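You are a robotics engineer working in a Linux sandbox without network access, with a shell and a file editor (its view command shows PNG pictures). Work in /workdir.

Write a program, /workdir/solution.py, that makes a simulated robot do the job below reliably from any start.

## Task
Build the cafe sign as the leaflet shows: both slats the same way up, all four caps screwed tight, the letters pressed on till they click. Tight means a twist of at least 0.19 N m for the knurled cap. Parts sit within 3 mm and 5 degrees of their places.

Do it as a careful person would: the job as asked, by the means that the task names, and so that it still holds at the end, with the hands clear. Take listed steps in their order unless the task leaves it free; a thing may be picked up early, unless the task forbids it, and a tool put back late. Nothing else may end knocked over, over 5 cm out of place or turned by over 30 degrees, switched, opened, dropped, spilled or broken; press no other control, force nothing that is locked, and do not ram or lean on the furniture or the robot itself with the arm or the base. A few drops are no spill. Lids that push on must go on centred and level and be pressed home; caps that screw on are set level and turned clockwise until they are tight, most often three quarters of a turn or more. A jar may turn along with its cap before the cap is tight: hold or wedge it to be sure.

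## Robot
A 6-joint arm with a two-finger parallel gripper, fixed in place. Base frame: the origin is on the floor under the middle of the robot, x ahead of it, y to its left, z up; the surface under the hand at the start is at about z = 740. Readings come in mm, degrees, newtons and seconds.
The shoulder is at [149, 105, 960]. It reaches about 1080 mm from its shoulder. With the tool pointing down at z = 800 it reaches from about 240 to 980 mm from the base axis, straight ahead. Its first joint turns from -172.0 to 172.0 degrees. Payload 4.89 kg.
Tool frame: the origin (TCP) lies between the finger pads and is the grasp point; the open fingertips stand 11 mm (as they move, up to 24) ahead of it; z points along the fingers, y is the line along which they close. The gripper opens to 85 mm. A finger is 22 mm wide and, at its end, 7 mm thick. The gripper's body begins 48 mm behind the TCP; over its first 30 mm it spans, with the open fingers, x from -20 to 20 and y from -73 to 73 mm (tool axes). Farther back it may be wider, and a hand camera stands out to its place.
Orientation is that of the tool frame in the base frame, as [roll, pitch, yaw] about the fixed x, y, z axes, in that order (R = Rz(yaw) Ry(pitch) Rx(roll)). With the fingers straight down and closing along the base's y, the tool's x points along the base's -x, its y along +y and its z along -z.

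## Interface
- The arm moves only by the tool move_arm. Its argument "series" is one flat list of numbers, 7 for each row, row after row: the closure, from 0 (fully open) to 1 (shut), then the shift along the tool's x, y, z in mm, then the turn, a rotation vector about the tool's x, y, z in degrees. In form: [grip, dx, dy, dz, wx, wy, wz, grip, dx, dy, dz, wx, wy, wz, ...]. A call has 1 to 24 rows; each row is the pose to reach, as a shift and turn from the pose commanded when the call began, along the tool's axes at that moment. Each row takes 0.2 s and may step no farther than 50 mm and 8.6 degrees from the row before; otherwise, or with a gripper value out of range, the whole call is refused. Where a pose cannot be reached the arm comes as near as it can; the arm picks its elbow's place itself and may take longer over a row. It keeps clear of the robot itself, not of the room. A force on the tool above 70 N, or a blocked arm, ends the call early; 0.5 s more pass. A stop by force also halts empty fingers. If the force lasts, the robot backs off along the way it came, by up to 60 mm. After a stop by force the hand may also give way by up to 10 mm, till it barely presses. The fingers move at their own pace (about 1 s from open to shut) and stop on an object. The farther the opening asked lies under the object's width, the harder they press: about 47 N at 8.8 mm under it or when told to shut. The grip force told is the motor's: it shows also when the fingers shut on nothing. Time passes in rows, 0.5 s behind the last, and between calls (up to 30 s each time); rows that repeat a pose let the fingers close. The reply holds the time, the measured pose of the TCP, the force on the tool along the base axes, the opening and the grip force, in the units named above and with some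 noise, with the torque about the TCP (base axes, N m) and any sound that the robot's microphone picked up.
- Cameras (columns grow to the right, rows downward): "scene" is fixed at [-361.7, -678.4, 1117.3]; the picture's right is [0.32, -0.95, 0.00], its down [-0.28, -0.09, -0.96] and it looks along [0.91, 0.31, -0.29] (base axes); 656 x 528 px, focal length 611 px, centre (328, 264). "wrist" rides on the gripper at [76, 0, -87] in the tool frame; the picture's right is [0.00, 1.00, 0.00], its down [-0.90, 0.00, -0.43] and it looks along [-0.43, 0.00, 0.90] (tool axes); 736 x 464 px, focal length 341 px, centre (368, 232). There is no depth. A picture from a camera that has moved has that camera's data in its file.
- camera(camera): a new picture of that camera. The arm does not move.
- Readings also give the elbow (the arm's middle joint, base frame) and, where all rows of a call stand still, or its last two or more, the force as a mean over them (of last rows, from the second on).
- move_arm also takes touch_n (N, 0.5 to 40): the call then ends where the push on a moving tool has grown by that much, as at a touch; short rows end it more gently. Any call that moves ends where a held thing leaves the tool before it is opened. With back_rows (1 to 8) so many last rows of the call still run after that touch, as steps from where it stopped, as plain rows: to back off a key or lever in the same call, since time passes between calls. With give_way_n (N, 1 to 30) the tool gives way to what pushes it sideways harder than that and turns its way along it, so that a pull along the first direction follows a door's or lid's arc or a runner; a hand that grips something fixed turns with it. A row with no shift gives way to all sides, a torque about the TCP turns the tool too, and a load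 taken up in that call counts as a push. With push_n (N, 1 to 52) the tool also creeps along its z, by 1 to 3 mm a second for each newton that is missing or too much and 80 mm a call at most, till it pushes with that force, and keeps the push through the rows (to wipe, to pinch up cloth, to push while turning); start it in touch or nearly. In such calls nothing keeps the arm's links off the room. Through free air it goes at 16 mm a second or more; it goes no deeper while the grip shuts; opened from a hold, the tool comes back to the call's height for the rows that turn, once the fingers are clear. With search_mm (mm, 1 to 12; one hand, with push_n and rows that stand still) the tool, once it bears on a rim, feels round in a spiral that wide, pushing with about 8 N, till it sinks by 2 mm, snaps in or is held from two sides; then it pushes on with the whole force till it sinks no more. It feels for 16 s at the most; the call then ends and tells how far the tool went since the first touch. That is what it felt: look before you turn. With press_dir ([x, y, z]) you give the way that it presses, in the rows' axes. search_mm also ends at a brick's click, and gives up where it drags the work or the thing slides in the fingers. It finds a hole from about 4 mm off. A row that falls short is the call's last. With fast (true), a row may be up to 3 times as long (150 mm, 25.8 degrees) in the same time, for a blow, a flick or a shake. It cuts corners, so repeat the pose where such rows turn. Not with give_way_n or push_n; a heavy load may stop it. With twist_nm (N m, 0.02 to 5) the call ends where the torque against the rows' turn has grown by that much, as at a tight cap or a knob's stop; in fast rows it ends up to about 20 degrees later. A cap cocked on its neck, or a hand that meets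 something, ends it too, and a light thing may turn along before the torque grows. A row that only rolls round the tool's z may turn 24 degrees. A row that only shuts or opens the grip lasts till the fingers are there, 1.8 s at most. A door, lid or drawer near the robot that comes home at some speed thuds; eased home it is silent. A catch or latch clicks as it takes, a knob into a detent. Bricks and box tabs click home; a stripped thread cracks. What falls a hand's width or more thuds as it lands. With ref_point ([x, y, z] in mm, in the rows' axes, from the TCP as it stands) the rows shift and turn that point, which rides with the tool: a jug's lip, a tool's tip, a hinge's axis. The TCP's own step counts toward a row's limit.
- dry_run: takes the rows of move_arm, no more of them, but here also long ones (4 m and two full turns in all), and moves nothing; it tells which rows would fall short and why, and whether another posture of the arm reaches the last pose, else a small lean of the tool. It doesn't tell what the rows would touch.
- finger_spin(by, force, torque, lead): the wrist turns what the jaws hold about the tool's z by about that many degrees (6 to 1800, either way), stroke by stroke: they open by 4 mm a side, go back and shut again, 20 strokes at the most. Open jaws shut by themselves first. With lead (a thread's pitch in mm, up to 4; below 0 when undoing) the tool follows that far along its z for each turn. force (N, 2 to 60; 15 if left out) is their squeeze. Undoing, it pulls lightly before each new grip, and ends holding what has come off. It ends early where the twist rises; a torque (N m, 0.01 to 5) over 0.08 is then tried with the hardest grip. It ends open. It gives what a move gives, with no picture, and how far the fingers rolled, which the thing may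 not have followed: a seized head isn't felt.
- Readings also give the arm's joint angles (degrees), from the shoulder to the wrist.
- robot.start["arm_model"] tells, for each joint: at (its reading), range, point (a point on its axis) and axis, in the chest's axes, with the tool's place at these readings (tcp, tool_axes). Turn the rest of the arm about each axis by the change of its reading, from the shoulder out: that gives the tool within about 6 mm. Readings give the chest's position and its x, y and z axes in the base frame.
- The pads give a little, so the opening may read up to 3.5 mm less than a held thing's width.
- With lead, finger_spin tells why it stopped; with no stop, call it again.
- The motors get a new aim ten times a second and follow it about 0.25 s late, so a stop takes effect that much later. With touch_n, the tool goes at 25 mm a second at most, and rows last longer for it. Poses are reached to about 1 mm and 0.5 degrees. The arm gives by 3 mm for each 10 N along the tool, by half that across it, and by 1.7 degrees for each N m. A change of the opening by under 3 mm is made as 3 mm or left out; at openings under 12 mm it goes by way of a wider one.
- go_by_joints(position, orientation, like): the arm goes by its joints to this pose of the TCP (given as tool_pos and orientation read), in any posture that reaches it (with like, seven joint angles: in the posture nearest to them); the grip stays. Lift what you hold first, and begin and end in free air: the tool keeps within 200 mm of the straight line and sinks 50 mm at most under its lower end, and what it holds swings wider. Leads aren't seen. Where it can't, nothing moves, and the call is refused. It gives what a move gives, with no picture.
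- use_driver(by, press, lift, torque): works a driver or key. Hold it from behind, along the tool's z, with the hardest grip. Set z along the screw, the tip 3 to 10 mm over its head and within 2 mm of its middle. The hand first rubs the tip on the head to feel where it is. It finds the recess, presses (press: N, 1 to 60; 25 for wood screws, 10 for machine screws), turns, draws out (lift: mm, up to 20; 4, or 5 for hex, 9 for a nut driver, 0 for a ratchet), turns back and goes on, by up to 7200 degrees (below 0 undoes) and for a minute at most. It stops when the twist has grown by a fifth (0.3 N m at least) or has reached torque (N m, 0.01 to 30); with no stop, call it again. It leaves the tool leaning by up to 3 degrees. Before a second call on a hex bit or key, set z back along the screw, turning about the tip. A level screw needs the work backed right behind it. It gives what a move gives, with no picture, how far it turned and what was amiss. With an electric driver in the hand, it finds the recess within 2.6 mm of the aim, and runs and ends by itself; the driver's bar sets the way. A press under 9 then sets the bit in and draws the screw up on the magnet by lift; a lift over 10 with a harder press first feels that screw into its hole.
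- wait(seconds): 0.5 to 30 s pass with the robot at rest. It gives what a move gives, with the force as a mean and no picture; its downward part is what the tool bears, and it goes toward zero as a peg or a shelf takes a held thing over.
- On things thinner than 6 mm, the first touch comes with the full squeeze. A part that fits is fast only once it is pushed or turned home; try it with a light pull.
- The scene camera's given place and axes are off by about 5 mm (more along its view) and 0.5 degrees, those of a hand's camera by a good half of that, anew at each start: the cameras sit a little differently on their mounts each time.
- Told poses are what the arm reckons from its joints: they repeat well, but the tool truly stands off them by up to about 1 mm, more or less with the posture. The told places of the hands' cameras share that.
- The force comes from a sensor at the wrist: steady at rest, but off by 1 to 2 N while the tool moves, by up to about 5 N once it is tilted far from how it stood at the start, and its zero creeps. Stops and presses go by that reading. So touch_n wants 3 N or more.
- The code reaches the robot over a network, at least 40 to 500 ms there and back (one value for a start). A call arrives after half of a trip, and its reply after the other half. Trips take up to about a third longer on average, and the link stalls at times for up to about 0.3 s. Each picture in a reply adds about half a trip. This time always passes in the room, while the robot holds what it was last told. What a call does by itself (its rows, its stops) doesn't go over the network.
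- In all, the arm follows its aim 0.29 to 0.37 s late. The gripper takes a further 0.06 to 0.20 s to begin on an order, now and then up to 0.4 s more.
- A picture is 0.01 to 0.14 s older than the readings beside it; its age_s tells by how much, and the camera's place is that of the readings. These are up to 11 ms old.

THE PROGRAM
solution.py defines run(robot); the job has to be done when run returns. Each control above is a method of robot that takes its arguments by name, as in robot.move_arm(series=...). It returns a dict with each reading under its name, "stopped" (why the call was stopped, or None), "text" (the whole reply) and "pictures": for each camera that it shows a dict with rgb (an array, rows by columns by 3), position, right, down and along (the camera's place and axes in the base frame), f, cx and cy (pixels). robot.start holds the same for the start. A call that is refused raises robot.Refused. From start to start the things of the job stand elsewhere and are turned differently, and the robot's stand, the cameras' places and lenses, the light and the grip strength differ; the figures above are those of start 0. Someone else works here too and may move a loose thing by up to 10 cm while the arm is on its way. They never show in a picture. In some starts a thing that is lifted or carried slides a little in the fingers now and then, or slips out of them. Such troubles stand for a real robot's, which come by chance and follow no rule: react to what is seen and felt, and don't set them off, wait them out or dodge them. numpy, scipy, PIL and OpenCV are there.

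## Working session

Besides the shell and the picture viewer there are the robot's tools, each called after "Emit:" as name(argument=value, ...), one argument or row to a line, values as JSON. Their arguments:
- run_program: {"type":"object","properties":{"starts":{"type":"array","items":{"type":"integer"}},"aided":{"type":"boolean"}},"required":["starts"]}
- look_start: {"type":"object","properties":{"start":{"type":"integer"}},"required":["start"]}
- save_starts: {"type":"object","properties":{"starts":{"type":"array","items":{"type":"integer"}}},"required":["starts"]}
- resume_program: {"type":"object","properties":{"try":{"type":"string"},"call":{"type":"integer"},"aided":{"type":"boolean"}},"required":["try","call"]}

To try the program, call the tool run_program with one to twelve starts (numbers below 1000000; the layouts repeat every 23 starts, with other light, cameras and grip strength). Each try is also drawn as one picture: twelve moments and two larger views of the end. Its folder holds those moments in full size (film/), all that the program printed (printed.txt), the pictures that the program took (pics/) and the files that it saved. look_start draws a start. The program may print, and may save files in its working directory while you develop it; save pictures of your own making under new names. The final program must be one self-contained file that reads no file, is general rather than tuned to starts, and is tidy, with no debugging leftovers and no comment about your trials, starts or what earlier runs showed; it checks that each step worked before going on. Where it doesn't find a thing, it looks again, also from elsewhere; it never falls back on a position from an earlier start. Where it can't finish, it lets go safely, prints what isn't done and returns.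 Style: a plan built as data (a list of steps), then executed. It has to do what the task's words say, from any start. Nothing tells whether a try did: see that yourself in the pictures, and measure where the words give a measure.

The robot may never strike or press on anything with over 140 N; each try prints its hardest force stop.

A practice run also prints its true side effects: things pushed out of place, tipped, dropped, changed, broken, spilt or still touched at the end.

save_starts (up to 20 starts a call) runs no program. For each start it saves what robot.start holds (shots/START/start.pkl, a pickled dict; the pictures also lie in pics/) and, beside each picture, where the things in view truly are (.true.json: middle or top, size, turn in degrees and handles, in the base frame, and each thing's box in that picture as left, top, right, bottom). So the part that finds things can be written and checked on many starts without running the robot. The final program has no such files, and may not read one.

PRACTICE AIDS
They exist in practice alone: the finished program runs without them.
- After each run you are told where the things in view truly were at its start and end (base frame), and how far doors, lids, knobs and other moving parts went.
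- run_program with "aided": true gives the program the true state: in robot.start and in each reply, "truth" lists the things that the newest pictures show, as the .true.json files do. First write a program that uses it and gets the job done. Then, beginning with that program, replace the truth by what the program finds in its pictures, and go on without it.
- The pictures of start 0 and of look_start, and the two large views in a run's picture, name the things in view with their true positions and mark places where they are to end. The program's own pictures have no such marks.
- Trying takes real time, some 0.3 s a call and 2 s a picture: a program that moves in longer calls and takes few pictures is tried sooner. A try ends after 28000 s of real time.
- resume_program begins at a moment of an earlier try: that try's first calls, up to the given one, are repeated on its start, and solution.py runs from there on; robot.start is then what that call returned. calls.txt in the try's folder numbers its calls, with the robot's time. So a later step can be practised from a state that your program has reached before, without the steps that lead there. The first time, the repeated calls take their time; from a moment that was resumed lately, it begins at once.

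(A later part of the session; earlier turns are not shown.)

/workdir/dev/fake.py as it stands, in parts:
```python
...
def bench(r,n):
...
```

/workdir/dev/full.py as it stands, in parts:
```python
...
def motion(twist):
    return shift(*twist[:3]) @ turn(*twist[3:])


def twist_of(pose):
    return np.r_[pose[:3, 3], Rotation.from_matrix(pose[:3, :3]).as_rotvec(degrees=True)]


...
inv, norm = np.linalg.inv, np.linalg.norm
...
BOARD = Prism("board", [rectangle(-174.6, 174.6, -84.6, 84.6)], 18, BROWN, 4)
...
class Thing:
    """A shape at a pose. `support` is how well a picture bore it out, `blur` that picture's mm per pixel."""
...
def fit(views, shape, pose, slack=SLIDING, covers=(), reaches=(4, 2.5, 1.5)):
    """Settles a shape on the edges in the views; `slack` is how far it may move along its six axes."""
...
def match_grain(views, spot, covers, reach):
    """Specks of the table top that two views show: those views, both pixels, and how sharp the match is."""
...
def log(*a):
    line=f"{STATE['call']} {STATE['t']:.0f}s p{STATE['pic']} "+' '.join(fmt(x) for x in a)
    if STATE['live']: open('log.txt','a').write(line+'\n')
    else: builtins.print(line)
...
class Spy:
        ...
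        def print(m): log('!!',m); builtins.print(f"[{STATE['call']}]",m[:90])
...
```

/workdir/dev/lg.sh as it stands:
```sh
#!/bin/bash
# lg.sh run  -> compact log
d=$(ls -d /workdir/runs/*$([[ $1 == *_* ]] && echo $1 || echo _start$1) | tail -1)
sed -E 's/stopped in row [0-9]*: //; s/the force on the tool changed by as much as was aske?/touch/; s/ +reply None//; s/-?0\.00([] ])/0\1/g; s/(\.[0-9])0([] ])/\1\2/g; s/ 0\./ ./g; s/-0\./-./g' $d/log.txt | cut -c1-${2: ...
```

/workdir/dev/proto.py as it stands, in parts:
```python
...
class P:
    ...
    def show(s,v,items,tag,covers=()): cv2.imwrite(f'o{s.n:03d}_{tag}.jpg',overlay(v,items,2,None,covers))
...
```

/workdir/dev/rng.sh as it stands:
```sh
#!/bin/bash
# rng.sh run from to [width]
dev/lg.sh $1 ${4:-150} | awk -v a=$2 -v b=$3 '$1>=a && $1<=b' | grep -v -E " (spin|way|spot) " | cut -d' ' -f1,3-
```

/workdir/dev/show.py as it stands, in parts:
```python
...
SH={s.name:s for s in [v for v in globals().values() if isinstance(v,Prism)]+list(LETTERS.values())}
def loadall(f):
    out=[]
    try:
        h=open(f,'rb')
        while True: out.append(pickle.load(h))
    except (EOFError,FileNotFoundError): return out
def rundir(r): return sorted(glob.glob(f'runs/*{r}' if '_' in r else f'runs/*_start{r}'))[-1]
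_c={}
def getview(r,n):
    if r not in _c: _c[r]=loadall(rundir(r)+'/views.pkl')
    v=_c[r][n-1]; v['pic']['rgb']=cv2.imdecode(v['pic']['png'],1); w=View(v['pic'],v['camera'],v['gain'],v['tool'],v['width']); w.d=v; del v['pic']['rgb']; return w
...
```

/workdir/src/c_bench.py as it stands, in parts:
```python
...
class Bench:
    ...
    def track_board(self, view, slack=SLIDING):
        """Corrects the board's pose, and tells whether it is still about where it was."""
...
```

```bash
cd /workdir && dev/lg.sh 127 220 | head -60; echo; dev/lg.sh 132 220 | head -40; cat dev/show.py; cat dev/dbg.py
```

```text
0 0s p0 STEP find the board and the parts
9 16s p3 spot board 1.42
24 39s p8 spot board 1.55
24 39s p8 spot leaflet 1.37
24 39s p8 leaflet [8.49 2.05 3.91 -.12 .62 .79] 1.00
24 39s p8 spot teal slat 1.40
24 39s p8  slat teal slat [232.35 867.32 16.0 0 0 46.97] .97
24 39s p8 spot white slat 1.52
24 39s p8  slat white slat [327.41 839.87 16.0 0 0 48.04] .95
24 39s p8 survey 8 [453.1 628.2 0 0 0 -45.52] [[teal slat 232.0 867.0 .97] [white slat 327.0 840 .95] [letter F 406.0 473.0 .67] [cap 442.0 355.0 .85] [spacer 691.0 193.0 .97] [spacer 725.0 249.0 1.0] [letter C 708.0 491
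24 39s p8 STEP calibrate the wrist camera
46 88s p15 cal 99 [-1.78 -.71 3.62 -.07 .05 .01 .14] .17
46 88s p15 cal 123 [-2.07 -.68 3.9 -.05 .11 -.03 .1] .16
46 88s p15 STEP choose the top of the sign
49 96s p16  board [-1.18 2.14 .17] .22
52 100s p17 spot board 1.85
55 104s p18  board [-.92 .3 -.03] .21
58 108s p19 spot board 1.89
58 108s p19 !! Setback: the board is not where it was
61 112s p19 STEP choose the top of the sign
64 116s p20  board [-1.17 .35 -.04] .21
67 120s p21 spot board 1.91
70 124s p22  board [-1.27 .28 0] .21
73 128s p23 spot board 1.92
73 128s p23 !! Setback: the board is not where it was
76 132s p23 STEP choose the top of the sign
79 136s p24  board [-1.18 .43 -.02] .24
82 140s p25 spot board 1.91
85 144s p26  board [-1.55 .3 .02] .22
88 148s p27 spot board 1.89
88 148s p27 !! Setback: the board is not where it was
91 153s p27 STEP choose the top of the sign
94 156s p28  board [-1.46 .25 0] .19
97 160s p29 spot board 1.90
100 164s p30  board [-1.36 .6 0] .21
103 168s p31 spot board 1.90
103 168s p31 !! Setback: the board is not where it was
106 173s p31 STEP choose the top of the sign
109 176s p32  board [-.72 .26 -.04] .25
112 180s p33 spot board 1.92
115 184s p34  board [-.88 .28 .01] .24
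118 188s p35 spot board 1.90
118 188s p35 !! Setback: the board is not where it was
122 195s p35 !! Not done: choose the top of the sign; have all studs within reach; put a spacer on the upper left stud; put a spacer on the upper right stud; put a spacer on the lower left stud; put a spacer on the lower

0 0s p0 STEP find the board and the parts
9 17s p3 spot board 1.34
24 42s p8 spot board 1.46
24 42s p8 spot leaflet 1.47
24 42s p8 leaflet [0.15 4.62 7.13 -.48 1.12 .55] .99
24 42s p8 spot teal slat 1.43
24 42s p8  slat teal slat [311.12 811.03 16.0 0 0 40.76] .84
24 42s p8 spot white slat 1.56
24 42s p8  slat white slat [396.56 768.44 16.0 0 0 45.38] .76
24 42s p8 survey 8 [510.7 528.14 0 0 0 -41.26] [[teal slat 311.0 811.0 .84] [white slat 397.0 768.0 .76] [spacer 513.0 165.0 1.0] [spacer 609.0 127.0 1.0] [spacer 622.0 295.0 1.0] [cap 548.0 206.0 .88] [letter E 803.0 51
24 42s p8 STEP calibrate the wrist camera
47 94s p15 cal 405 [-3.35 .42 8.07 .3 0 .21 -.82] .19
47 94s p15 cal 414 [-3.35 .43 8.0 .3 -.01 .23 -.82] .19
47 94s p15 STEP choose the top of the sign
51 104s p16  board [0.97 -2.47 -.13] .19
54 108s p17 spot board 1.84
57 113s p18  board [-1.06 .48 0] .19
60 117s p19 spot board 1.91
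60 117s p19 !! Setback: the board is not where it was
63 122s p19 STEP choose the top of the sign
66 126s p20  board [-1.41 .58 0] .19
69 130s p21 spot board 1.92
72 134s p22  board [-1.08 .23 .05] .19
75 138s p23 spot board 1.93
75 138s p23 !! Setback: the board is not where it was
78 144s p23 STEP choose the top of the sign
81 147s p24  board [-.97 .53 .08] .19
84 152s p25 spot board 1.91
87 156s p26  board [-1.29 .44 -.01] .19
90 160s p27 spot board 1.91
90 160s p27 !! Setback: the board is not where it was
93 165s p27 STEP choose the top of the sign
96 169s p28  board [-.9 .54 .01] .19
99 173s p29 spot board 1.92
102 177s p30  board [0.95 .34 .07] .19
105 181s p31 spot board 1.92
105 181s p31 !! Setback: the board is not where it was
108 187s p31 STEP choose the top of the sign
111 190s p32  board [-.73 .26 .02] .19
114 194s p33 spot board 1.93
"""show.py cols scale run:pic[:crop] ..."""
exec(open('dev/full.py').read())
import sys,glob
SH={s.name:s for s in [v for v in globals().values() if isinstance(v,Prism)]+list(LETTERS.values())}
def loadall(f):
    out=[]
    try:
        h=open(f,'rb')
        while True: out.append(pickle.load(h))
    except (EOFError,FileNotFoundError): return out
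def rundir(r): return sorted(glob.glob(f'runs/*{r}' if '_' in r else f'runs/*_start{r}'))[-1]
_c={}
def getview(r,n):
    if r not in _c: _c[r]=loadall(rundir(r)+'/views.pkl')
    v=_c[r][n-1]; v['pic']['rgb']=cv2.imdecode(v['pic']['png'],1); w=View(v['pic'],v['camera'],v['gain'],v['tool'],v['width']); w.d=v; del v['pic']['rgb']; return w
if sys.argv[0].endswith('show.py'):
    L=[]; sc=float(sys.argv[2])
    for a in sys.argv[3:]:
        r,n,*c=a.split(':'); v=getview(r,int(n)); im=overlay(v,[],2); P=None
        for p,tag,T,C in loadall(rundir(r)+'/draws.pkl'):
            if p==int(n):
                im=overlay(v,[(SH[k],q) for k,q in T if k in SH],2,None,[Thing(SH[k],q) for k,q in C],im)
                if T and tag!='board': P=v.project(apply(T[0][1],[0,0,8]))*2
        if c: im=cv2.getRectSubPix(im,(int(c[0]),)*2,tuple(float(x) for x in ((2*int(c[1]),2*int(c[2])) if len(c)>1 else P if P is not None else (736,500))))
        im=cv2.resize(im,None,fx=sc,fy=sc,interpolation=cv2.INTER_AREA); cv2.putText(im,a,(3,14),0,.5,(0,255,255),1); L.append(im)
    cv2.imwrite('dev/a.jpg',tile(L,int(sys.argv[1])))


def overlay(view,items,zoom=3,crop=None,covers=(),im=None):
    if im is None: im=cv2.resize(np.clip(view.rgb[:,:,::-1]+(1-view.free[...,None])*[25,0,0],0,255).astype('u1'),None,fx=zoom,fy=zoom,interpolation=cv2.INTER_CUBIC)
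    allp=[]
    for shape,pose in items:
        for e in view.visible(shape,pose,covers):
            px=view.project(apply(pose,e.points)); q,n,f=view.match(e,pose,1.5); ok=f&(norm(q-px,axis=1)<1)
            for p,o in zip(px,ok): cv2.circle(im,tuple(int(v) for v in (p+.5)*zoom),2,(0,255,0) if o else (255,0,255),-1)
            allp.append(px)
    if crop and allp:
        c=np.vstack(allp); c=(c.min(0)+c.max(0))/2*zoom
        im=cv2.getRectSubPix(im,(crop,crop),(float(int(c[0]))+.5,float(int(c[1]))+.5))
    elif crop: im=cv2.resize(im,(crop,crop))
    return im
def tile(L,n):
    L=list(L); L+=[L[0]*0]*(-len(L)%n)
    return np.vstack([np.hstack(L[i:i+n]) for i in range(0,len(L),n)])
import pickle,builtins
np.set_printoptions(suppress=True,precision=2,linewidth=250)
STATE=dict(call=0,t=0,pic=0,view=None,im=None,truth=None,live=False)
def fmt(x):
    if isinstance(x,(float,np.floating)): return f'{x:.2f}'
    if isinstance(x,(list,tuple,np.ndarray)): return '['+' '.join(fmt(v) for v in x)+']'
    return str(x)
def log(*a):
    line=f"{STATE['call']} {STATE['t']:.0f}s p{STATE['pic']} "+' '.join(fmt(x) for x in a)
    if STATE['live']: open('log.txt','a').write(line+'\n')
    else: builtins.print(line)
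def keep(picture,bench):
    STATE['pic']+=1; p=dict(picture); p['png']=cv2.imencode('.jpg',p.pop('rgb'),[1,98,cv2.IMWRITE_JPEG_SAMPLING_FACTOR,cv2.IMWRITE_JPEG_SAMPLING_FACTOR_444])[1]
    pickle.dump(dict(pic=p,tool=bench.arm.pose,width=bench.arm.width,camera=bench.camera,gain=bench.gain,board=bench.board,truth=STATE['truth'],held=bench.held and (bench.held.shape.name,bench.held.pose),things=[(t.shape.name,t.pose) for t in (bench.obstacles() if bench.board is not None else [])]),open('views.pkl','ab'))
def draw(view,things,tag,covers=(),off=0):
    if STATE['live']: pickle.dump((STATE['pic']+off,tag,[(t.shape.name,t.pose) for t in things],[(t.shape.name,t.pose) for t in covers]),open('draws.pkl','ab'))
class Spy:
    def __init__(s,r):
        global print
        s.r=r; STATE['live']=True
        def print(m): log('!!',m); builtins.print(f"[{STATE['call']}]",m[:90])
    def __getattr__(s,n):
        v=getattr(s.r,n)
        if n in('start','Refused'): return v
        def call(**k):
            STATE['call']+=1; r=v(**k); STATE['t']=r.get('time_s',STATE['t']); STATE['truth']=r.get('truth'); return r
        return call
```

```bash
cd /workdir && export OMP_NUM_THREADS=1 OPENBLAS_NUM_THREADS=1 && python3 dev/show.py 2 0.5 127:18 132:18 81:16 86:16; dev/rng.sh 81 44 55; dev/rng.sh 86 44 55; diff src_ok22/c_bench.py src/c_bench.py | head -80; diff src_ok22/a_core.py src/a_core.py
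```

```text
47 p15 cal 882 [0.11 .6 -4.61 -.16 -.04 .18 0] .16
47 p15 cal 841 [0.22 .52 -4.45 -.18 -.08 .22 .04] .16
47 p15 STEP choose the top of the sign
50 p16  board [0.92 -.09 -.29] 1.00
50 p16 STEP have all studs within reach
50 p16 STEP put a spacer on the upper left stud
53 p17  approach spacer [726.22 246.07 0] 0 [[spacer [0.02 1.57 0] 1.0]]
46 p15 cal 831 [2.67 -.7 -1.77 .12 -.06 -.09 -.03] .17
46 p15 cal 762 [2.56 -.81 -1.89 .09 -.02 -.16 -.03] .17
46 p15 STEP choose the top of the sign
50 p16  board [-1.97 -1.86 .09] 1.00
50 p16 STEP have all studs within reach
50 p16 STEP put a spacer on the upper left stud
53 p17  approach spacer [610.39 120.49 0] 0 [[spacer [-1.86 2.62 0] 1.0]]
55c55
<             raise Setback(f"the arm was stopped on its way ({arm.reply['stopped']})")
---
>             raise Setback(f"the arm was stopped on its way ({arm.reply['stopped'] or 'out of reach'})")
104c104
<     def note(self, part):
---
>     def note(self, part, sure=False):
107c107
<         if all(part.blur < max(old.blur, 1.0) for old in rivals):
---
>         if sure or all(part.blur < max(old.blur, 1.0) and part.support > old.support - 0.15 for old in rivals):
141,142c141
<         part.blur = 0.0
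<         self.note(part)
---
>         self.note(part, sure=True)
```

View /workdir/dev/a.jpg

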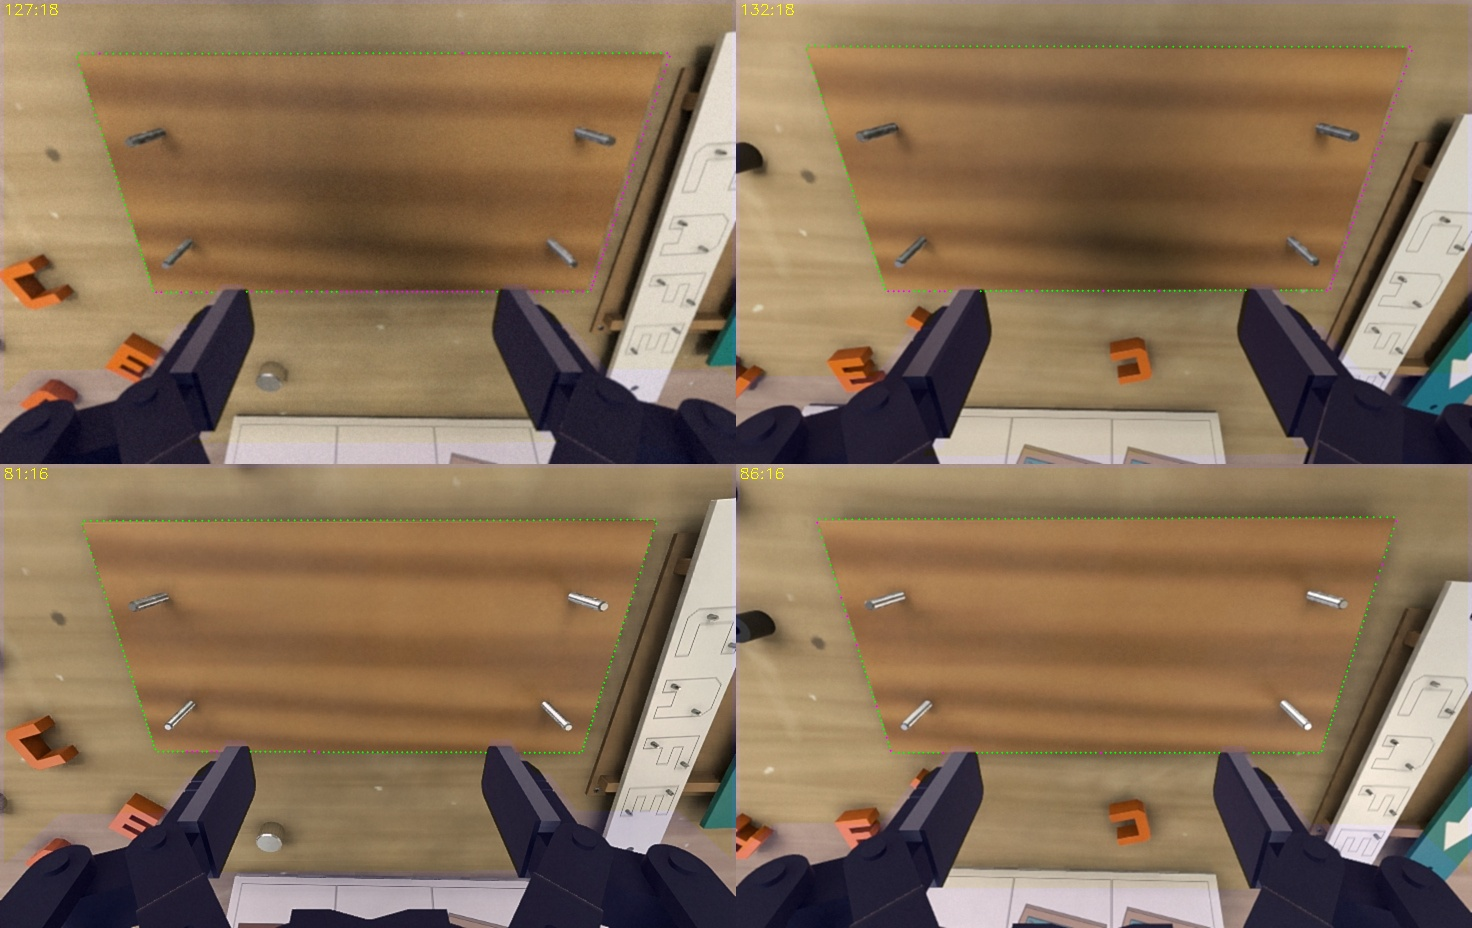

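```bash
cd /workdir && export OMP_NUM_THREADS=1 OPENBLAS_NUM_THREADS=1 && cat dev/fake.py && cat > dev/t20.py <<'EOF'
exec(open('dev/show.py').read())
for r in "127 132 118 120 121 129 130 135 81 86 73 83 87 89 91 92 108 102 48 57 53 65 59 67 55 50 70 77".split():
    v=getview(r,16)
    D=[d for d in loadall(rundir(r)+'/draws.pkl') if d[1]=='board']
    n=D[0][0]; v=getview(r,n); pose=D[0][2][0][1]
    t=fit([v],BOARD,pose,(5,5,10,0,0,5),reaches=(10,7,4,2.5))
    cal=[l for l in open(rundir(r)+'/log.txt') if ' cal ' in l][-1].split(' cal ')[1].strip()
    print(r,n,round(v.focal,1),v.rgb.shape,twist_of(inv(pose)@t.pose)[:3],round(t.support,2),cal)
    _c.clear()
EOF
python3 dev/t20.py
```

```text
import sys; sys.argv=['x']; exec(open('dev/show.py').read())
import time
class R0:
    class Refused(Exception): pass
    def __init__(s,n): s.start=pickle.load(open(f'shots/{n%23}/start.pkl','rb'))
def bench(r,n):
    b=Builder(R0(int(r.split('start')[-1]))); d=getview(r,n).d; b.board=d['board']; b.camera=d['camera']; b.gain=d['gain']; T=[Thing(SH[k],p) for k,p in d['things']]
    b.leaflet=[t for t in T if t.shape is LEAFLET]; b.racks=racks_under([t for t in T if t.shape is RACK])
    seats=list({st.arguments[0]:0 for st in make_plan() if st.arguments})
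    b.fitted=[s for s in seats if any(t.shape is s.shape and np.allclose(t.pose,s.on(b.board)) for t in T)]
    b.loose=[t for t in T if t.shape not in (LEAFLET,RACK,RAIL,BOARD,STUD) and not any(np.allclose(t.pose,s.on(b.board)) for s in b.fitted)]
    T0=[Thing(SH[k],p) for k,p in getview(r,12).d['things']]
    b.table=Delaunay(np.vstack([apply(t.pose,t.shape.corners)[:,:2] for t in T0 if t.shape is not LEAFLET])); b.arm.pose=d['tool']; b.seats={s.shape:s for s in seats}
    return b
def cases(pat='runs/*/log.txt'):
    out=[]
    for f in sorted(glob.glob(pat)):
        for l in open(f):
            w=l.split()
            if len(w)>3 and w[3]=='CASE': out.append((f.split('/')[1],SH[w[4].replace('_',' ')],int(w[5]),int(w[6]),np.array(w[7:10],float),np.array(w[10:12]+[0],float)))
    return out
def crop(v,P,mm=70,out=200,items=()):
    im=overlay(v,items,2); c=v.project(np.array(P,float))*2; n=int(2*mm*v.focal/apply(inv(v.pose),P)[2])
    return cv2.resize(cv2.getRectSubPix(im,(n,n),tuple(map(float,c))),(out,out),interpolation=cv2.INTER_AREA)
127 16 341.2 (464, 736, 3) [ 1.61  0.12 -1.99] 1.0 123 [-2.07 -0.68 3.90 -0.05 0.11 -0.03 0.10] 0.16
132 16 341.2 (464, 736, 3) [-1.57  0.08 -1.77] 1.0 414 [-3.35 0.43 8.00 0.30 -0.01 0.23 -0.82] 0.19
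118 15 341.2 (464, 736, 3) [-0.02 -0.   -0.34] 1.0 966 [4.78 -1.47 -3.56 0.11 -0.07 0.18 0.38] 0.18
120 16 341.2 (464, 736, 3) [ 1.04 -0.12 -1.51] 1.0 359 [0.33 -0.15 -0.59 -0.27 -0.28 0.22 0.19] 0.20
121 16 341.2 (464, 736, 3) [ 0.02 -0.06 -0.36] 1.0 773 [-1.96 -0.49 -0.63 -0.12 -0.02 -0.05 0.30] 0.15
129 16 341.2 (464, 736, 3) [-0.17 -0.12  0.6 ] 0.97 650 [-0.31 0.79 3.70 0.07 0.03 -0.23 0.47] 0.16
130 16 341.2 (464, 736, 3) [-0.   -0.01 -0.06] 1.0 923 [0.82 -4.01 0.70 -0.04 0.18 0.15 -0.04] 0.17
135 16 341.2 (464, 736, 3) [-0.14 -0.01 -1.01] 1.0 799 [-1.09 2.72 3.58 0.05 0.29 0.01 -0.49] 0.16
81 16 341.2 (464, 736, 3) [-0.03 -0.01  0.33] 1.0 841 [0.22 0.52 -4.45 -0.18 -0.08 0.22 0.04] 0.16
86 16 341.2 (464, 736, 3) [-0.04  0.01 -0.36] 1.0 762 [2.56 -0.81 -1.89 0.09 -0.02 -0.16 -0.03] 0.17
73 16 341.2 (464, 736, 3) [-0.05  0.02  0.28] 1.0 184 [4.05 0.10 -3.36 0.23 0.04 0.24 0.02] 0.17
83 16 341.2 (464, 736, 3) [ 0.   -0.    0.06] 1.0 97 [1.49 2.98 4.82 0.36 0.01 -0.09 -0.06] 0.14
87 16 341.2 (464, 736, 3) [ 0.02 -0.02 -0.55] 1.0 138 [-0.62 0.06 6.49 0.08 0.10 0.01 0.08] 0.18
89 16 341.2 (464, 736, 3) [ 0.   -0.02  0.4 ] 1.0 141 [-0.98 -1.33 0.28 -0.18 0.51 -0.36 0.02] 0.17
91 16 341.2 (464, 736, 3) [ 0.01  0.01 -0.07] 1.0 817 [1.47 -0.06 2.04 -0.30 -0.15 0.17 -0.08] 0.16
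92 15 341.2 (464, 736, 3) [0.   0.04 0.66] 1.0 500 [2.62 0.61 -5.75 -0.12 0.03 0.29 0.01] 0.16
108 15 341.2 (464, 736, 3) [ 0.   -0.01 -0.02] 1.0 259 [-1.34 2.98 2.07 -0.05 0.29 -0.21 -0.53] 0.21
102 16 341.2 (464, 736, 3) [-0.05 -0.04 -0.55] 1.0 876 [1.62 -3.27 0.60 0.22 0.08 0.24 -0.29] 0.16
48 16 341.2 (464, 736, 3) [-0.07  0.04  0.23] 0.99 955 [1.20 0.28 -7.28 0.23 -0.19 0.02 0.14] 0.16
57 16 341.2 (464, 736, 3) [ 0.26 -0.12  0.84] 1.0 253 [0.70 -0.68 -1.32 -0.40 -0.11 0.05 -0.05] 0.19
53 16 341.2 (464, 736, 3) [-0.03  0.02 -0.07] 1.0 284 [-1.12 0.27 -0.96 -0.10 -0.35 -0.10 0.33] 0.19
65 16 341.2 (464, 736, 3) [-0.35 -0.07 -0.75] 1.0 495 [2.36 0.56 1.07 0.12 0.38 -0.24 0.36] 0.20
59 16 341.2 (464, 736, 3) [-0.79  0.1  -0.9 ] 1.0 467 [-0.22 -3.08 3.67 -0.20 -0.10 0.06 0.10] 0.18
67 16 341.2 (464, 736, 3) [ 0.04 -0.01 -0.37] 1.0 793 [-2.94 -1.67 -1.16 0.17 0.06 -0.08 -0.31] 0.22
55 15 341.2 (464, 736, 3) [ 0.06 -0.05 -0.43] 1.0 241 [-2.86 1.56 3.79 -0.15 -0.21 -0.38 -0.09] 0.17
50 16 341.2 (464, 736, 3) [-0.   -0.03  0.2 ] 1.0 243 [3.27 -1.27 -2.06 0.12 -0.12 -0.04 0.30] 0.22
70 16 341.2 (464, 736, 3) [0.24 0.02 0.85] 1.0 1147 [1.07 0.91 -2.72 0.08 -0.06 0.08 -0.26] 0.13
77 16 341.2 (464, 736, 3) [-0.27  0.03 -0.66] 1.0 447 [0.06 -3.83 4.60 0.01 -0.26 -0.24 0.16] 0.18
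```

```bash
cd /workdir && export OMP_NUM_THREADS=1 OPENBLAS_NUM_THREADS=1 && cat > dev/t21.py <<'EOF'
import sys
R=sys.argv[1:]
exec(open('dev/fake.py').read())
for r in R:
    L=[l for l in open(rundir(r)+'/log.txt') if ' cal ' in l][-1]
    n=int(L.split()[2][1:])
    views=[getview(r,k) for k in range(n-6,n+1)]
    after=getview(r,n+1); mount=after.d['camera']
    for v in views: v.pose=v.told@mount
    covers=[Thing(SH[k],p) for k,p in views[0].d['things']]
    spot=views[2].tool[:3,3]*[1,1,0]
    specks=list(match_grain(views,spot,covers,5))
    pairs,pixels,weights=map(np.array,zip(*specks))
    told=np.array([v.told for v in views])
    xy=(pixels-views[0].centre)/views[0].focal
    out=[]
    for mask in ([0,0],[1,0],[0,1],[1,1]):
        def misses(values):
            e=values[7:]*mask/100
            q=xy*(1+e[0]+e[1]*(xy**2).sum(-1,keepdims=True))
            rays=np.dstack([q,np.ones(pairs.shape)])
            cameras = (told @ mount @ motion(values[:6]))[pairs]
            eyes, ways = cameras[..., :3, 3], np.einsum("nvij,nvj->nvi", cameras[..., :3, :3], rays)
            hits = eyes + ways * (values[6] - eyes[..., 2:]) / ways[..., 2:]
            apart = 200 * (hits[:, 0, :2] - hits[:, 1, :2]) / (eyes - hits)[..., 2:].mean(1)
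            return np.r_[np.einsum("ni,nij->nj", apart, weights).ravel(),values[7:]*1e-3]
        s=least_squares(misses,np.zeros(9),loss='cauchy',f_scale=.25)
        print(r,len(specks),mask,s.x,round(s.cost,2))
    _c.clear()
EOF
python3 dev/t21.py 127 132 120 135 81 70 57
```

```text
127 107 [0, 0] [ 0.1  -0.02 -0.13 -0.01 -0.02  0.02  0.11  0.    0.  ] 3.63
127 107 [1, 0] [ 0.06  0.05  0.44  0.01 -0.01  0.01  0.09  0.29  0.  ] 3.58
127 107 [0, 1] [-0.01  0.17 -0.45  0.05  0.01 -0.02  0.03  0.   -0.87] 3.41
127 107 [1, 1] [-0.01  0.16 -1.09  0.05  0.01 -0.03  0.03 -0.28 -1.12] 3.39
132 365 [0, 0] [-0.07  0.01 -0.06 -0.    0.02 -0.01 -0.83  0.    0.  ] 13.34
132 365 [1, 0] [-0.07 -0.01 -0.17 -0.01  0.02 -0.01 -0.82 -0.05  0.  ] 13.34
132 365 [0, 1] [-0.13  0.05 -0.18  0.02  0.03 -0.02 -0.87  0.   -0.27] 13.24
132 365 [1, 1] [-0.14  0.02 -0.85  0.01  0.04 -0.02 -0.85 -0.29 -0.45] 13.15
120 336 [0, 0] [ 0.07  0.01  0.04  0.   -0.02  0.05  0.19  0.    0.  ] 16.63
120 336 [1, 0] [-0.04 -0.14 -0.63 -0.03  0.01  0.02  0.21 -0.35  0.  ] 16.51
120 336 [0, 1] [ 0.09 -0.11  0.2  -0.03 -0.03  0.04  0.22  0.    0.28] 16.58
120 336 [1, 1] [-0.04 -0.13 -0.72 -0.03  0.01  0.02  0.2  -0.38 -0.06] 16.5
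135 692 [0, 0] [ 0.03 -0.02  0.06 -0.   -0.   -0.   -0.52  0.    0.  ] 22.98
135 692 [1, 0] [ 0.06 -0.09 -0.35 -0.02 -0.01  0.   -0.51 -0.2   0.  ] 22.88
135 692 [0, 1] [ 0.03 -0.13  0.22 -0.03 -0.01 -0.   -0.48  0.    0.28] 22.81
135 692 [1, 1] [ 0.04 -0.13  0.09 -0.03 -0.01 -0.   -0.48 -0.05  0.24] 22.8
81 748 [0, 0] [-0.03  0.04 -0.09  0.    0.01 -0.02  0.06  0.    0.  ] 24.21
81 748 [1, 0] [-0.03  0.09  0.31  0.01  0.01 -0.02  0.06  0.18  0.  ] 24.04
81 748 [0, 1] [-0.05  0.11 -0.2   0.02  0.01 -0.02  0.03  0.   -0.22] 24.03
81 748 [1, 1] [-0.04  0.11  0.06  0.02  0.01 -0.02  0.04  0.1  -0.13] 24.0
70 1058 [0, 0] [ 0.02 -0.05  0.05 -0.01 -0.01  0.01 -0.27  0.    0.  ] 28.71
70 1058 [1, 0] [-0.01  0.02  0.49  0.01  0.    0.01 -0.27  0.21  0.  ] 28.32
70 1058 [0, 1] [ 0.01  0.11 -0.28  0.03 -0.    0.02 -0.31  0.   -0.37] 27.51
70 1058 [1, 1] [ 0.02  0.11 -0.44  0.03 -0.01  0.02 -0.31 -0.06 -0.41] 27.5
57 229 [0, 0] [-0.04  0.   -0.1   0.    0.    0.01 -0.06  0.    0.  ] 9.43
57 229 [1, 0] [-0.05  0.01 -0.02  0.    0.01  0.01 -0.05  0.04  0.  ] 9.43
57 229 [0, 1] [-0.04  0.   -0.11  0.    0.01  0.01 -0.06  0.   -0.01] 9.43
57 229 [1, 1] [-0.06  0.01  0.04  0.    0.01  0.01 -0.05  0.06  0.03] 9.43
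```

```bash
cd /workdir && export OMP_NUM_THREADS=1 OPENBLAS_NUM_THREADS=1 && cat > dev/t22.py <<'EOF'
import sys
R=sys.argv[1:]
exec(open('dev/fake.py').read())
for r in R:
    v=getview(r,16); tr=v.d['truth']
    b=[t for t in tr if 'board' in str(t.get('name'))]
    print(r,b[:1], 'table',v.d['pic']['position'][2]-v.told[2,3], v.tool[:3,3], getview(r,11).tool[:3,3])
    D=[d for d in loadall(rundir(r)+'/draws.pkl') if d[1]=='board']
    pose=D[0][2][0][1]
    for n in [16,17,18,19] if r in('127','132') else [d[0] for d in D[:12]]:
        v=getview(r,n); t=fit([v],BOARD,pose,(5,5,10,0,0,5),reaches=(10,7,4,2.5)); u=fit([v],BOARD,pose,(5,5,10,1,1,5),reaches=(10,7,4,2.5))
        print('  ',n,v.tool[2,3].round(),twist_of(t.pose),round(t.support,2),twist_of(inv(pose)@u.pose))
    _c.clear()
EOF
python3 dev/t22.py 127 132 120 130
```

```text
127 [{'name': 'sign backboard', 'centre': [455.0, 629.0, 766.0], 'size': [350.0, 170.0, 52.0], 'yaw': -45.0, 'tilt': 0, 'foot_top_z': [740.0, 792.0]}] table 827.5029368443713 [453.9 628.6 159.8] [594.1 247.7 100.4]
   16 160.0 [455.02 629.49  -1.99   0.     0.   -45.35] 1.0 [ 1.6   0.13 -2.01  0.09 -0.   -0.  ]
   17 305.0 [454.24 629.48  -1.39   0.     0.   -45.38] 1.0 [ 0.96 -0.42 -1.42  0.14 -0.1  -0.04]
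   18 160.0 [454.73 629.45  -2.04   0.     0.   -45.4 ] 1.0 [ 1.32 -0.1  -2.06  0.12 -0.05 -0.06]
   19 305.0 [454.4  629.45  -1.19   0.     0.   -45.35] 1.0 [ 0.92 -0.32 -1.19  0.36 -0.28 -0.03]
132 [{'name': 'sign backboard', 'centre': [509.0, 526.0, 766.0], 'size': [350.0, 170.0, 52.0], 'yaw': -41.0, 'tilt': 0, 'foot_top_z': [740.0, 792.0]}] table 826.5766146438282 [511.8  528.3  159.72] [651.1 168.   99.6]
   16 160.0 [508.67 526.74  -1.77   0.     0.   -41.38] 1.0 [-1.63  0.08 -1.78  0.17 -0.03  0.01]
   17 305.0 [508.27 526.19  -1.08   0.     0.   -41.38] 1.0 [-1.6  -0.56 -1.15  0.41 -0.09  0.01]
   18 161.0 [508.58 526.55  -1.6    0.     0.   -41.38] 1.0 [-1.36 -0.12 -1.62  0.12  0.07  0.01]
   19 304.0 [508.28 526.31  -0.91   0.     0.   -41.42] 1.0 [-1.89 -0.42 -0.95  0.6  -0.29 -0.05]
120 [{'name': 'sign backboard', 'centre': [599.0, 202.0, 766.0], 'size': [350.0, 170.0, 52.0], 'yaw': -9.0, 'tilt': 0, 'foot_top_z': [740.0, 792.0]}] table 827.8898462363269 [597.4  202.9  160.11] [ 616.9 -236.4   99.9]
   16 160.0 [598.9  202.47  -1.51   0.     0.    -9.  ] 1.0 [ 1.2  -0.13 -1.54 -0.13  0.09 -0.  ]
   18 160.0 [599.07 202.51  -1.18   0.     0.    -9.01] 1.0 [ 1.02 -0.03 -1.22  0.23 -0.09 -0.02]
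   53 94.0 [599.46 202.55  -1.44   0.     0.    -9.02] 1.0 [ 1.57  0.04 -1.43  0.06  0.02 -0.01]
   54 45.0 [599.52 202.56  -1.53   0.     0.    -9.07] 1.0 [ 1.65  0.05 -1.68 -0.09  0.03 -0.09]
   55 93.0 [599.57 202.61  -1.48   0.     0.    -9.06] 1.0 [ 1.67  0.1  -1.77 -0.08  0.11 -0.07]
   56 79.0 [599.35 202.57  -1.45   0.     0.    -9.05] 1.0 [ 1.46  0.05 -1.5  -0.01  0.02 -0.05]
   81 95.0 [599.28 202.77  -1.51   0.     0.    -9.05] 1.0 [ 1.37  0.24 -1.42 -0.02 -0.05 -0.05]
   82 66.0 [599.29 202.52  -1.38   0.     0.    -9.07] 1.0 [ 1.4  -0.01 -1.4   0.04  0.02 -0.05]
   83 65.0 [598.55 202.23  -1.54   0.     0.    -8.89] 1.0 [ 0.69 -0.37 -1.37  0.24 -0.    0.17]
   84 92.0 [598.42 202.35  -1.77   0.     0.    -8.93] 1.0 [ 0.56 -0.29 -1.58  0.16 -0.03  0.11]
   85 79.0 [598.59 202.55  -1.51   0.     0.    -8.93] 1.0 [ 0.72 -0.08 -1.35  0.07 -0.05  0.09]
   86 65.0 [598.72 202.3   -1.71   0.     0.    -8.99] 1.0 [ 0.9  -0.33 -1.86 -0.12  0.03 -0.  ]
130 [{'name': 'sign backboard', 'centre': [433.0, 637.0, 766.0], 'size': [350.0, 170.0, 52.0], 'yaw': -51.0, 'tilt': 0, 'foot_top_z': [740.0, 792.0]}] table 827.5556784474817 [439.2  636.9  159.04] [559.5 177.4 100.3]
   16 159.0 [433.85 636.01  -0.06   0.     0.   -51.41] 1.0 [-0.59  0.02 -0.06  0.32 -0.3  -0.02]
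   19 93.0 [435.18 635.56   0.44   0.     0.   -51.4 ] 0.95 [ 1.18  0.76  0.4  -0.06  0.02  0.  ]
   20 45.0 [435.72 635.06  -0.32   0.     0.   -51.41] 0.97 [ 1.91  0.92 -0.18 -0.12 -0.05 -0.02]
   21 160.0 [433.81 635.86  -0.06   0.     0.   -51.39] 1.0 [-0.19 -0.09 -0.06  0.31 -0.14  0.02]
   24 94.0 [434.02 635.72  -0.05   0.     0.   -51.43] 0.91 [ 0.33 -0.14 -0.11  0.31 -0.09 -0.02]
   25 45.0 [433.85 635.77  -0.19   0.     0.   -51.37] 0.99 [ 0.2  -0.26 -0.65  0.19 -0.19  0.01]
   26 160.0 [433.87 635.77   0.09   0.     0.   -51.39] 0.99 [-0.34 -0.07  0.13  0.27 -0.27  0.01]
   45 93.0 [434.4  636.54  -0.09   0.     0.   -51.37] 0.98 [-0.03  0.66  0.12 -0.07 -0.11 -0.  ]
   46 46.0 [434.42 635.5    2.84   0.     0.   -51.35] 1.0 [ 0.74  0.12  2.66 -0.12  0.03  0.06]
   47 160.0 [433.89 635.9    0.16   0.     0.   -51.41] 1.0 [-0.36  0.05  0.2   0.43 -0.24 -0.01]
   54 93.0 [433.87 636.05  -0.1    0.     0.   -51.36] 0.98 [ 0.03  0.13 -0.33  0.13 -0.08  0.02]
   55 46.0 [432.68 636.54   3.     0.     0.   -51.36] 1.0 [-1.13 -0.52  2.7  -0.02 -0.16  0.  ]
```

```bash
cd /workdir && export OMP_NUM_THREADS=1 OPENBLAS_NUM_THREADS=1 && cat > dev/t23.py <<'EOF'
import sys
R=sys.argv[1:]
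exec(open('dev/fake.py').read())
log=lambda *a:None
for r in R:
    D=[d for d in loadall(rundir(r)+'/draws.pkl') if d[1]=='board']
    out=[]
    for d in D:
        v=getview(r,d[0])
        if abs(v.tool[2,3]-160)<4 and not v.d['held']:
            b=bench(r,d[0]); ok=b.track_board(v,(5,5,3,0,0,5)); out.append(f"{b.board[2,3]:.1f}{'' if ok else '!'}{'w' if len([s for s in b.fitted if not s.shape.small])==1 else ''}")
    g=[float(l.split()[4]) for l in open(rundir(r)+'/log.txt') if ' gap ' in l]
    print(r,' '.join(out)); print('    gaps',' '.join(f'{x:.1f}' for x in g))
    _c.clear()
EOF
(python3 dev/t23.py 127 132 120 135 130 129 > /tmp/o1 &  python3 dev/t23.py 70 57 59 92 81 > /tmp/o2; wait); cat /tmp/o1 /tmp/o2
```

```text
127 -2.0 -2.0 -1.9 -2.0 -2.1 -2.1 -2.0 -2.1 -2.0 -1.9
    gaps 
132 -1.8 -1.6 -1.9 -1.9 -1.7 -1.8 -1.6 -1.7 -1.9 -1.5
    gaps 
120 -1.5 -1.2
    gaps -0.0 33.9 20.0 21.0 34.9 20.8 33.8 20.8 20.5 20.4 34.8 20.5 19.7 32.8 19.8 19.6 19.8 33.2 19.4 19.5 19.6 20.0 33.6 19.7 19.8 19.8 19.8 20.1 19.7 19.7
135 -1.0 -1.2 -1.3 -1.2 -1.0 -0.4w -1.1 -1.3 -1.6 -1.6 -1.5 -1.1 -1.0 -1.4 -1.0 -1.3 -1.0 -1.3 -1.4 -1.1
    gaps 22.3 -0.0 -0.1 0.2 0.1 0.2 -0.7 -0.6 -1.4 9.2 4.8 8.1 3.4 9.0 3.3 8.4 4.0 -0.0 -0.0 0.6 0.2
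130 -0.0 -0.0 0.1 0.2 -0.1 0.1w -0.2 -0.1 -0.1 0.3 0.5 0.6 0.8 1.1 0.7 0.5 0.7 0.5 0.4 0.4
    gaps -0.4 0.2 0.2 0.2 0.5 -0.1 4.1 4.2 4.3 9.0 4.3 0.7 0.8 4.6 1.0 1.0
129 0.6 0.3 0.2 0.1 0.6 0.2w 0.1 0.0 0.3 0.1 0.4 0.4 1.3 1.3 0.5 0.6 0.3 0.6 0.3 0.4
    gaps -0.1 -0.3 -0.1 -0.1 1.3 0.2 4.5 9.2 4.4 3.9 9.6 4.9 4.2 1.1 0.8 0.6 1.0
70 0.8 0.7 0.7 0.6 0.6 0.8w 0.5 1.0 1.2 0.8 1.1 0.8 0.7 0.7 0.8 0.6 0.5 0.1 0.5 0.0 0.3
    gaps 0.1 0.2 0.5 -0.1 1.0 0.2 14.6 0.5 9.1 4.0 3.6 4.4 3.3 1.2 1.3 1.3 1.2
57 0.8 0.0! 1.1 0.0! 1.1 0.0! 1.0 0.0! 1.1 1.0 1.0 1.0 1.3 1.4w 0.6 0.4 0.4 0.7 0.9 2.0 1.8 1.8 1.7 1.7 1.6 1.3 1.3
    gaps 34.3 0.2 32.9 0.0 -0.0 -0.0 1.6 1.3 8.4 3.4 4.2 8.8 3.9 8.8 3.8 2.5 4.1 1.1 1.1 4.3 1.1
59 -0.9 -0.9 -1.0 -1.0 -0.8 -1.0w -0.9 -0.9 -1.0 -1.1 -1.3 -1.3 -0.7 -0.7 -0.3 -0.8 -0.6 -0.8 -0.1 -0.7
    gaps -0.4 -0.3 -0.1 33.1 -0.1 -0.6 -0.7 4.2 8.7 4.2 4.0 3.9 0.6 0.5 0.5 0.8
92 0.7 0.8 0.8 0.4 0.7 1.1w 0.8 1.0 0.5 0.5 0.7 0.7 0.8 0.7 1.1 0.7 0.9 1.1 0.9 1.1
    gaps -0.1 -0.1 -0.1 0.1 1.5 1.0 8.5 4.1 4.1 8.4 4.2 4.5 4.3 1.2 1.0 1.1 0.9
81 0.3 0.2 0.4 0.5 0.3 0.7w 0.4 0.7 1.0 1.0 1.0 0.9 1.7 1.6 0.6 0.7 0.5 0.6 0.4 0.6
    gaps 0.1 0.0 -0.1 0.0 0.6 0.5 4.1 3.7 8.3 4.2 4.1 1.0 1.0 2.4 0.9
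```

```bash
cd /workdir && dev/lg.sh 120 130 | grep -E "STEP|!!|examine|gap|check" | head -70
```

```text
0 0s p0 STEP find the board and the parts
24 40s p8 STEP calibrate the wrist camera
47 95s p15 STEP choose the top of the sign
56 114s p18 STEP have all studs within reach
56 114s p18 STEP put a spacer on the upper left stud
65 133s p20 !! Setback: test drop spacer
83 168s p25  examine spacer [482.92 266.37 30] None
96 197s p29  examine spacer [468.79 177.49 30] None
109 227s p33  examine spacer [493.5 229.4 0] None
122 257s p37  examine spacer [606.37 246.75 30] None
135 287s p41  examine spacer [592.24 157.87 30] [[548.14 141.91 25.99] [1.0 0 0] .98]
135 287s p41 STEP put a spacer on the upper left stud
148 318s p45  examine spacer [548.14 141.91 25.99] [[548.07 141.83 26.16] [1.0 0 .01] .97]
168 366s p50  examine spacer [499.31 382.31 10] [[499.71 382.2 9.71] [0 0 -1.0] 1.0]
191 410s p54  gap -.01 [-.32 -.33] False [0.1 .3 .5] [-.04 .03 .03]
198 420s p56  gap 33.91 [1.49 .04] True [-.3 -.1 .3] [0.03 -.03 .02]
201 426s p57 !! Setback: the spacer is no longer in the fingers
219 463s p62  examine spacer [482.64 266.48 30] None
232 493s p66  examine spacer [468.51 177.6 30] None
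245 523s p70  examine spacer [606.09 246.86 30] None
258 552s p74  examine spacer [591.96 157.97 30] None
258 552s p74 STEP put a spacer on the upper left stud
271 584s p78  examine spacer [866.67 89.65 10] [[868.4 88.63 9.68] [0 0 -1.0] 1.0]
286 614s p82  gap 19.98 [0.1 .41] True [-.5 .7 .9] [-.07 -.06 .03]
289 621s p83  gap 20.98 [-1.74 -.22] False [-2.6 -.1 .4] [-.01 .01 .02]
296 631s p85  gap 34.93 [0.99 .25] True [-.2 .8 1.0] [-.08 -.02 .03]
299 638s p86  gap 20.77 [-.89 .17] False [-.2 .3 .5] [-.01 -.03 .03]
312 657s p88  gap 33.84 [-.76 .73] True [-.5 .2 .3] [-.01 -.06 .03]
315 665s p89  gap 20.77 [-.7 .75] True [-.7 .5 .3] [-.06 -.02 .02]
330 688s p91  gap 20.48 [-.82 .33] False [-.4 .1 1.0] [0.01 -.05 .03]
333 695s p92  gap 20.44 [-1.12 .23] True [-1.2 -.8 .2] [-.03 -.08 .02]
342 708s p94  gap 34.82 [0.19 -.32] True [-.8 .5 .4] [-.04 -.11 .04]
345 716s p95  gap 20.48 [-1.95 .11] False [-.2 .4 .9] [-.03 -.01 .03]
345 716s p95 !! Setback: the spacer does not go down on to its seat
350 730s p95 STEP put a spacer on the upper left stud
362 756s p99  examine spacer [477.62 381.55 10] [[478.5 381.81 9.57] [0 0 -1.0] 1.0]
387 800s p103  gap 19.66 [-.11 .46] False [-.4 -.2 .9] [0.02 -.05 .03]
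402 822s p105  gap 32.8 [0.17 .4] True [-.3 .5 .2] [-.05 -.05 .01]
405 830s p106  gap 19.83 [-1.51 -.49] False [0.1 .7 .4] [-.08 0 .01]
420 853s p108  gap 19.64 [-.94 -.03] False [-.1 .3 .9] [-.02 -.03 .02]
423 864s p109  gap 19.79 [-.22 .21] True [-.1 .2 .9] [-.01 -.04 .01]
438 885s p111  gap 33.17 [0.53 .14] True [-.2 .4 .5] [-.05 -.01 .01]
441 892s p112  gap 19.45 [0.04 .27] False [0 .3 .9] [-.01 -.01 .02]
450 906s p114  gap 19.52 [0.3 -.29] False [-.2 .1 .7] [0 -.03 .02]
453 914s p115  gap 19.61 [-1.93 -.54] False [-4.7 .4 1.5] [-.03 0 .02]
453 914s p115 !! Setback: the spacer does not go down on to its seat
458 929s p115 STEP put a spacer on the upper left stud
470 954s p119  examine spacer [474.75 381.86 10] [[476.23 381.63 9.5] [0 0 -1.0] 1.0]
485 983s p123  gap 20.04 [-.15 -.11] False [-.5 .6 1.2] [-.06 -.05 .03]
492 993s p125  gap 33.64 [1.03 -.37] False [-.5 .2 .9] [0 -.06 .03]
495 1000s p126  gap 19.73 [-1.06 .24] False [-.3 .2 .6] [-.01 -.01 .03]
510 1024s p128  gap 19.78 [-.13 .53] False [-.3 .4 .8] [-.03 -.03 .02]
513 1031s p129  gap 19.77 [-1.34 -.74] False [-.7 .2 .3] [-.06 -.03 .03]
524 1048s p131  gap 19.75 [0.09 .51] False [-.5 .5 1.2] [-.06 -.07 .02]
527 1055s p132  gap 20.14 [-.21 .75] True [-.7 .5 .1] [-.04 -.08 .02]
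534 1067s p134  gap 19.74 [-.41 -.49] False [-.3 .3 1.0] [-.03 -.01 .02]
537 1075s p135  gap 19.67 [-2.12 -1.65] False [-2.7 -1.6 1.5] [-.06 .01 .02]
537 1075s p135 !! Setback: the spacer does not go down on to its seat
543 1093s p135 !! Not done: put a spacer on the upper left stud; put a spacer on the upper right stud; put a spacer on the lower l
```

```bash
cd /workdir && export OMP_NUM_THREADS=1 OPENBLAS_NUM_THREADS=1 && for r in 118 121; do dev/lg.sh $r 130 | grep -A22 "test drop teal" | grep -v -E " (spin|way|leaflet) "; echo; done
```

```text
176 303s p44 !! Setback: test drop teal slat
182 311s p45 spot teal slat 1.32
182 311s p45  slat teal slat [661.83 294.25 10.98 -27.38 -.11 1.52] .96
182 311s p45 STEP lay the teal slat on the lower studs
191 327s p48 spot white slat 1.80
203 346s p52 spot white slat 1.79
203 346s p52 spot teal slat 1.29
203 346s p52  slat teal slat [662.49 294.66 9.64 -27.14 -.41 1.32] .97
203 346s p52 survey 7 [638.36 97.99 0 0 0 -94.95] [[teal slat 662.0 295.0 .97] [letter F 626.0 -397.0 1.0] [cap 428.0 -124.0 .88] 
216 378s p56  examine teal slat [638.36 97.99 0] None
229 405s p60  examine teal slat [593.53 101.87 30] None
242 433s p64  examine teal slat [683.19 94.11 30] None
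255 460s p68  examine teal slat [604.31 226.41 30] None
268 517s p72  examine teal slat [672.41 -30.43 30] None
281 544s p76  examine teal slat [693.97 218.64 30] None
294 601s p80  examine teal slat [582.75 -22.66 30] None
294 601s p80 !! Setback: no teal slat was found where the hand can take it
297 607s p80 STEP lay the teal slat on the lower studs
307 626s p83 spot white slat 1.78
322 648s p88 spot white slat 1.78

380 730s p104 !! Setback: test drop teal slat
386 738s p105 spot teal slat 1.52
386 738s p105  slat teal slat [653.32 433.9 1.01 -.28 -.23 8.82] .96
386 738s p105 STEP lay the teal slat on the lower studs
395 754s p108 spot white slat 1.78
407 773s p112 spot white slat 1.79
407 773s p112 spot teal slat 1.37
407 773s p112  slat teal slat [656.7 435.25 -2.87 3.05 -.68 8.58] .98
407 773s p112 survey 7 [638.24 311.95 0 0 0 6.05] [[teal slat 657.0 435.0 .98] [cap 578.0 148.0 .94] [letter A 507.0 79.0 .82] [le
420 804s p116  examine teal slat [638.24 311.95 0] None
433 836s p120  examine teal slat [642.98 267.2 30] None
446 862s p124  examine teal slat [633.49 356.7 30] None
459 919s p128  examine teal slat [509.19 343.52 30] None
472 976s p132  examine teal slat [767.29 280.39 30] None
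485 1004s p136  examine teal slat [518.68 254.02 30] None
498 1031s p140  examine teal slat [757.79 369.88 30] None
498 1031s p140 !! Setback: no teal slat was found where the hand can take it
501 1066s p140 STEP lay the teal slat on the lower studs
511 1085s p143 spot white slat 1.79
523 1104s p147 spot white slat 1.81
```

```bash
cd /workdir && export OMP_NUM_THREADS=1 OPENBLAS_NUM_THREADS=1 && python3 dev/show.py 2 0.4 118:45 118:76 121:105 121:124
```

```text
(no output)
```

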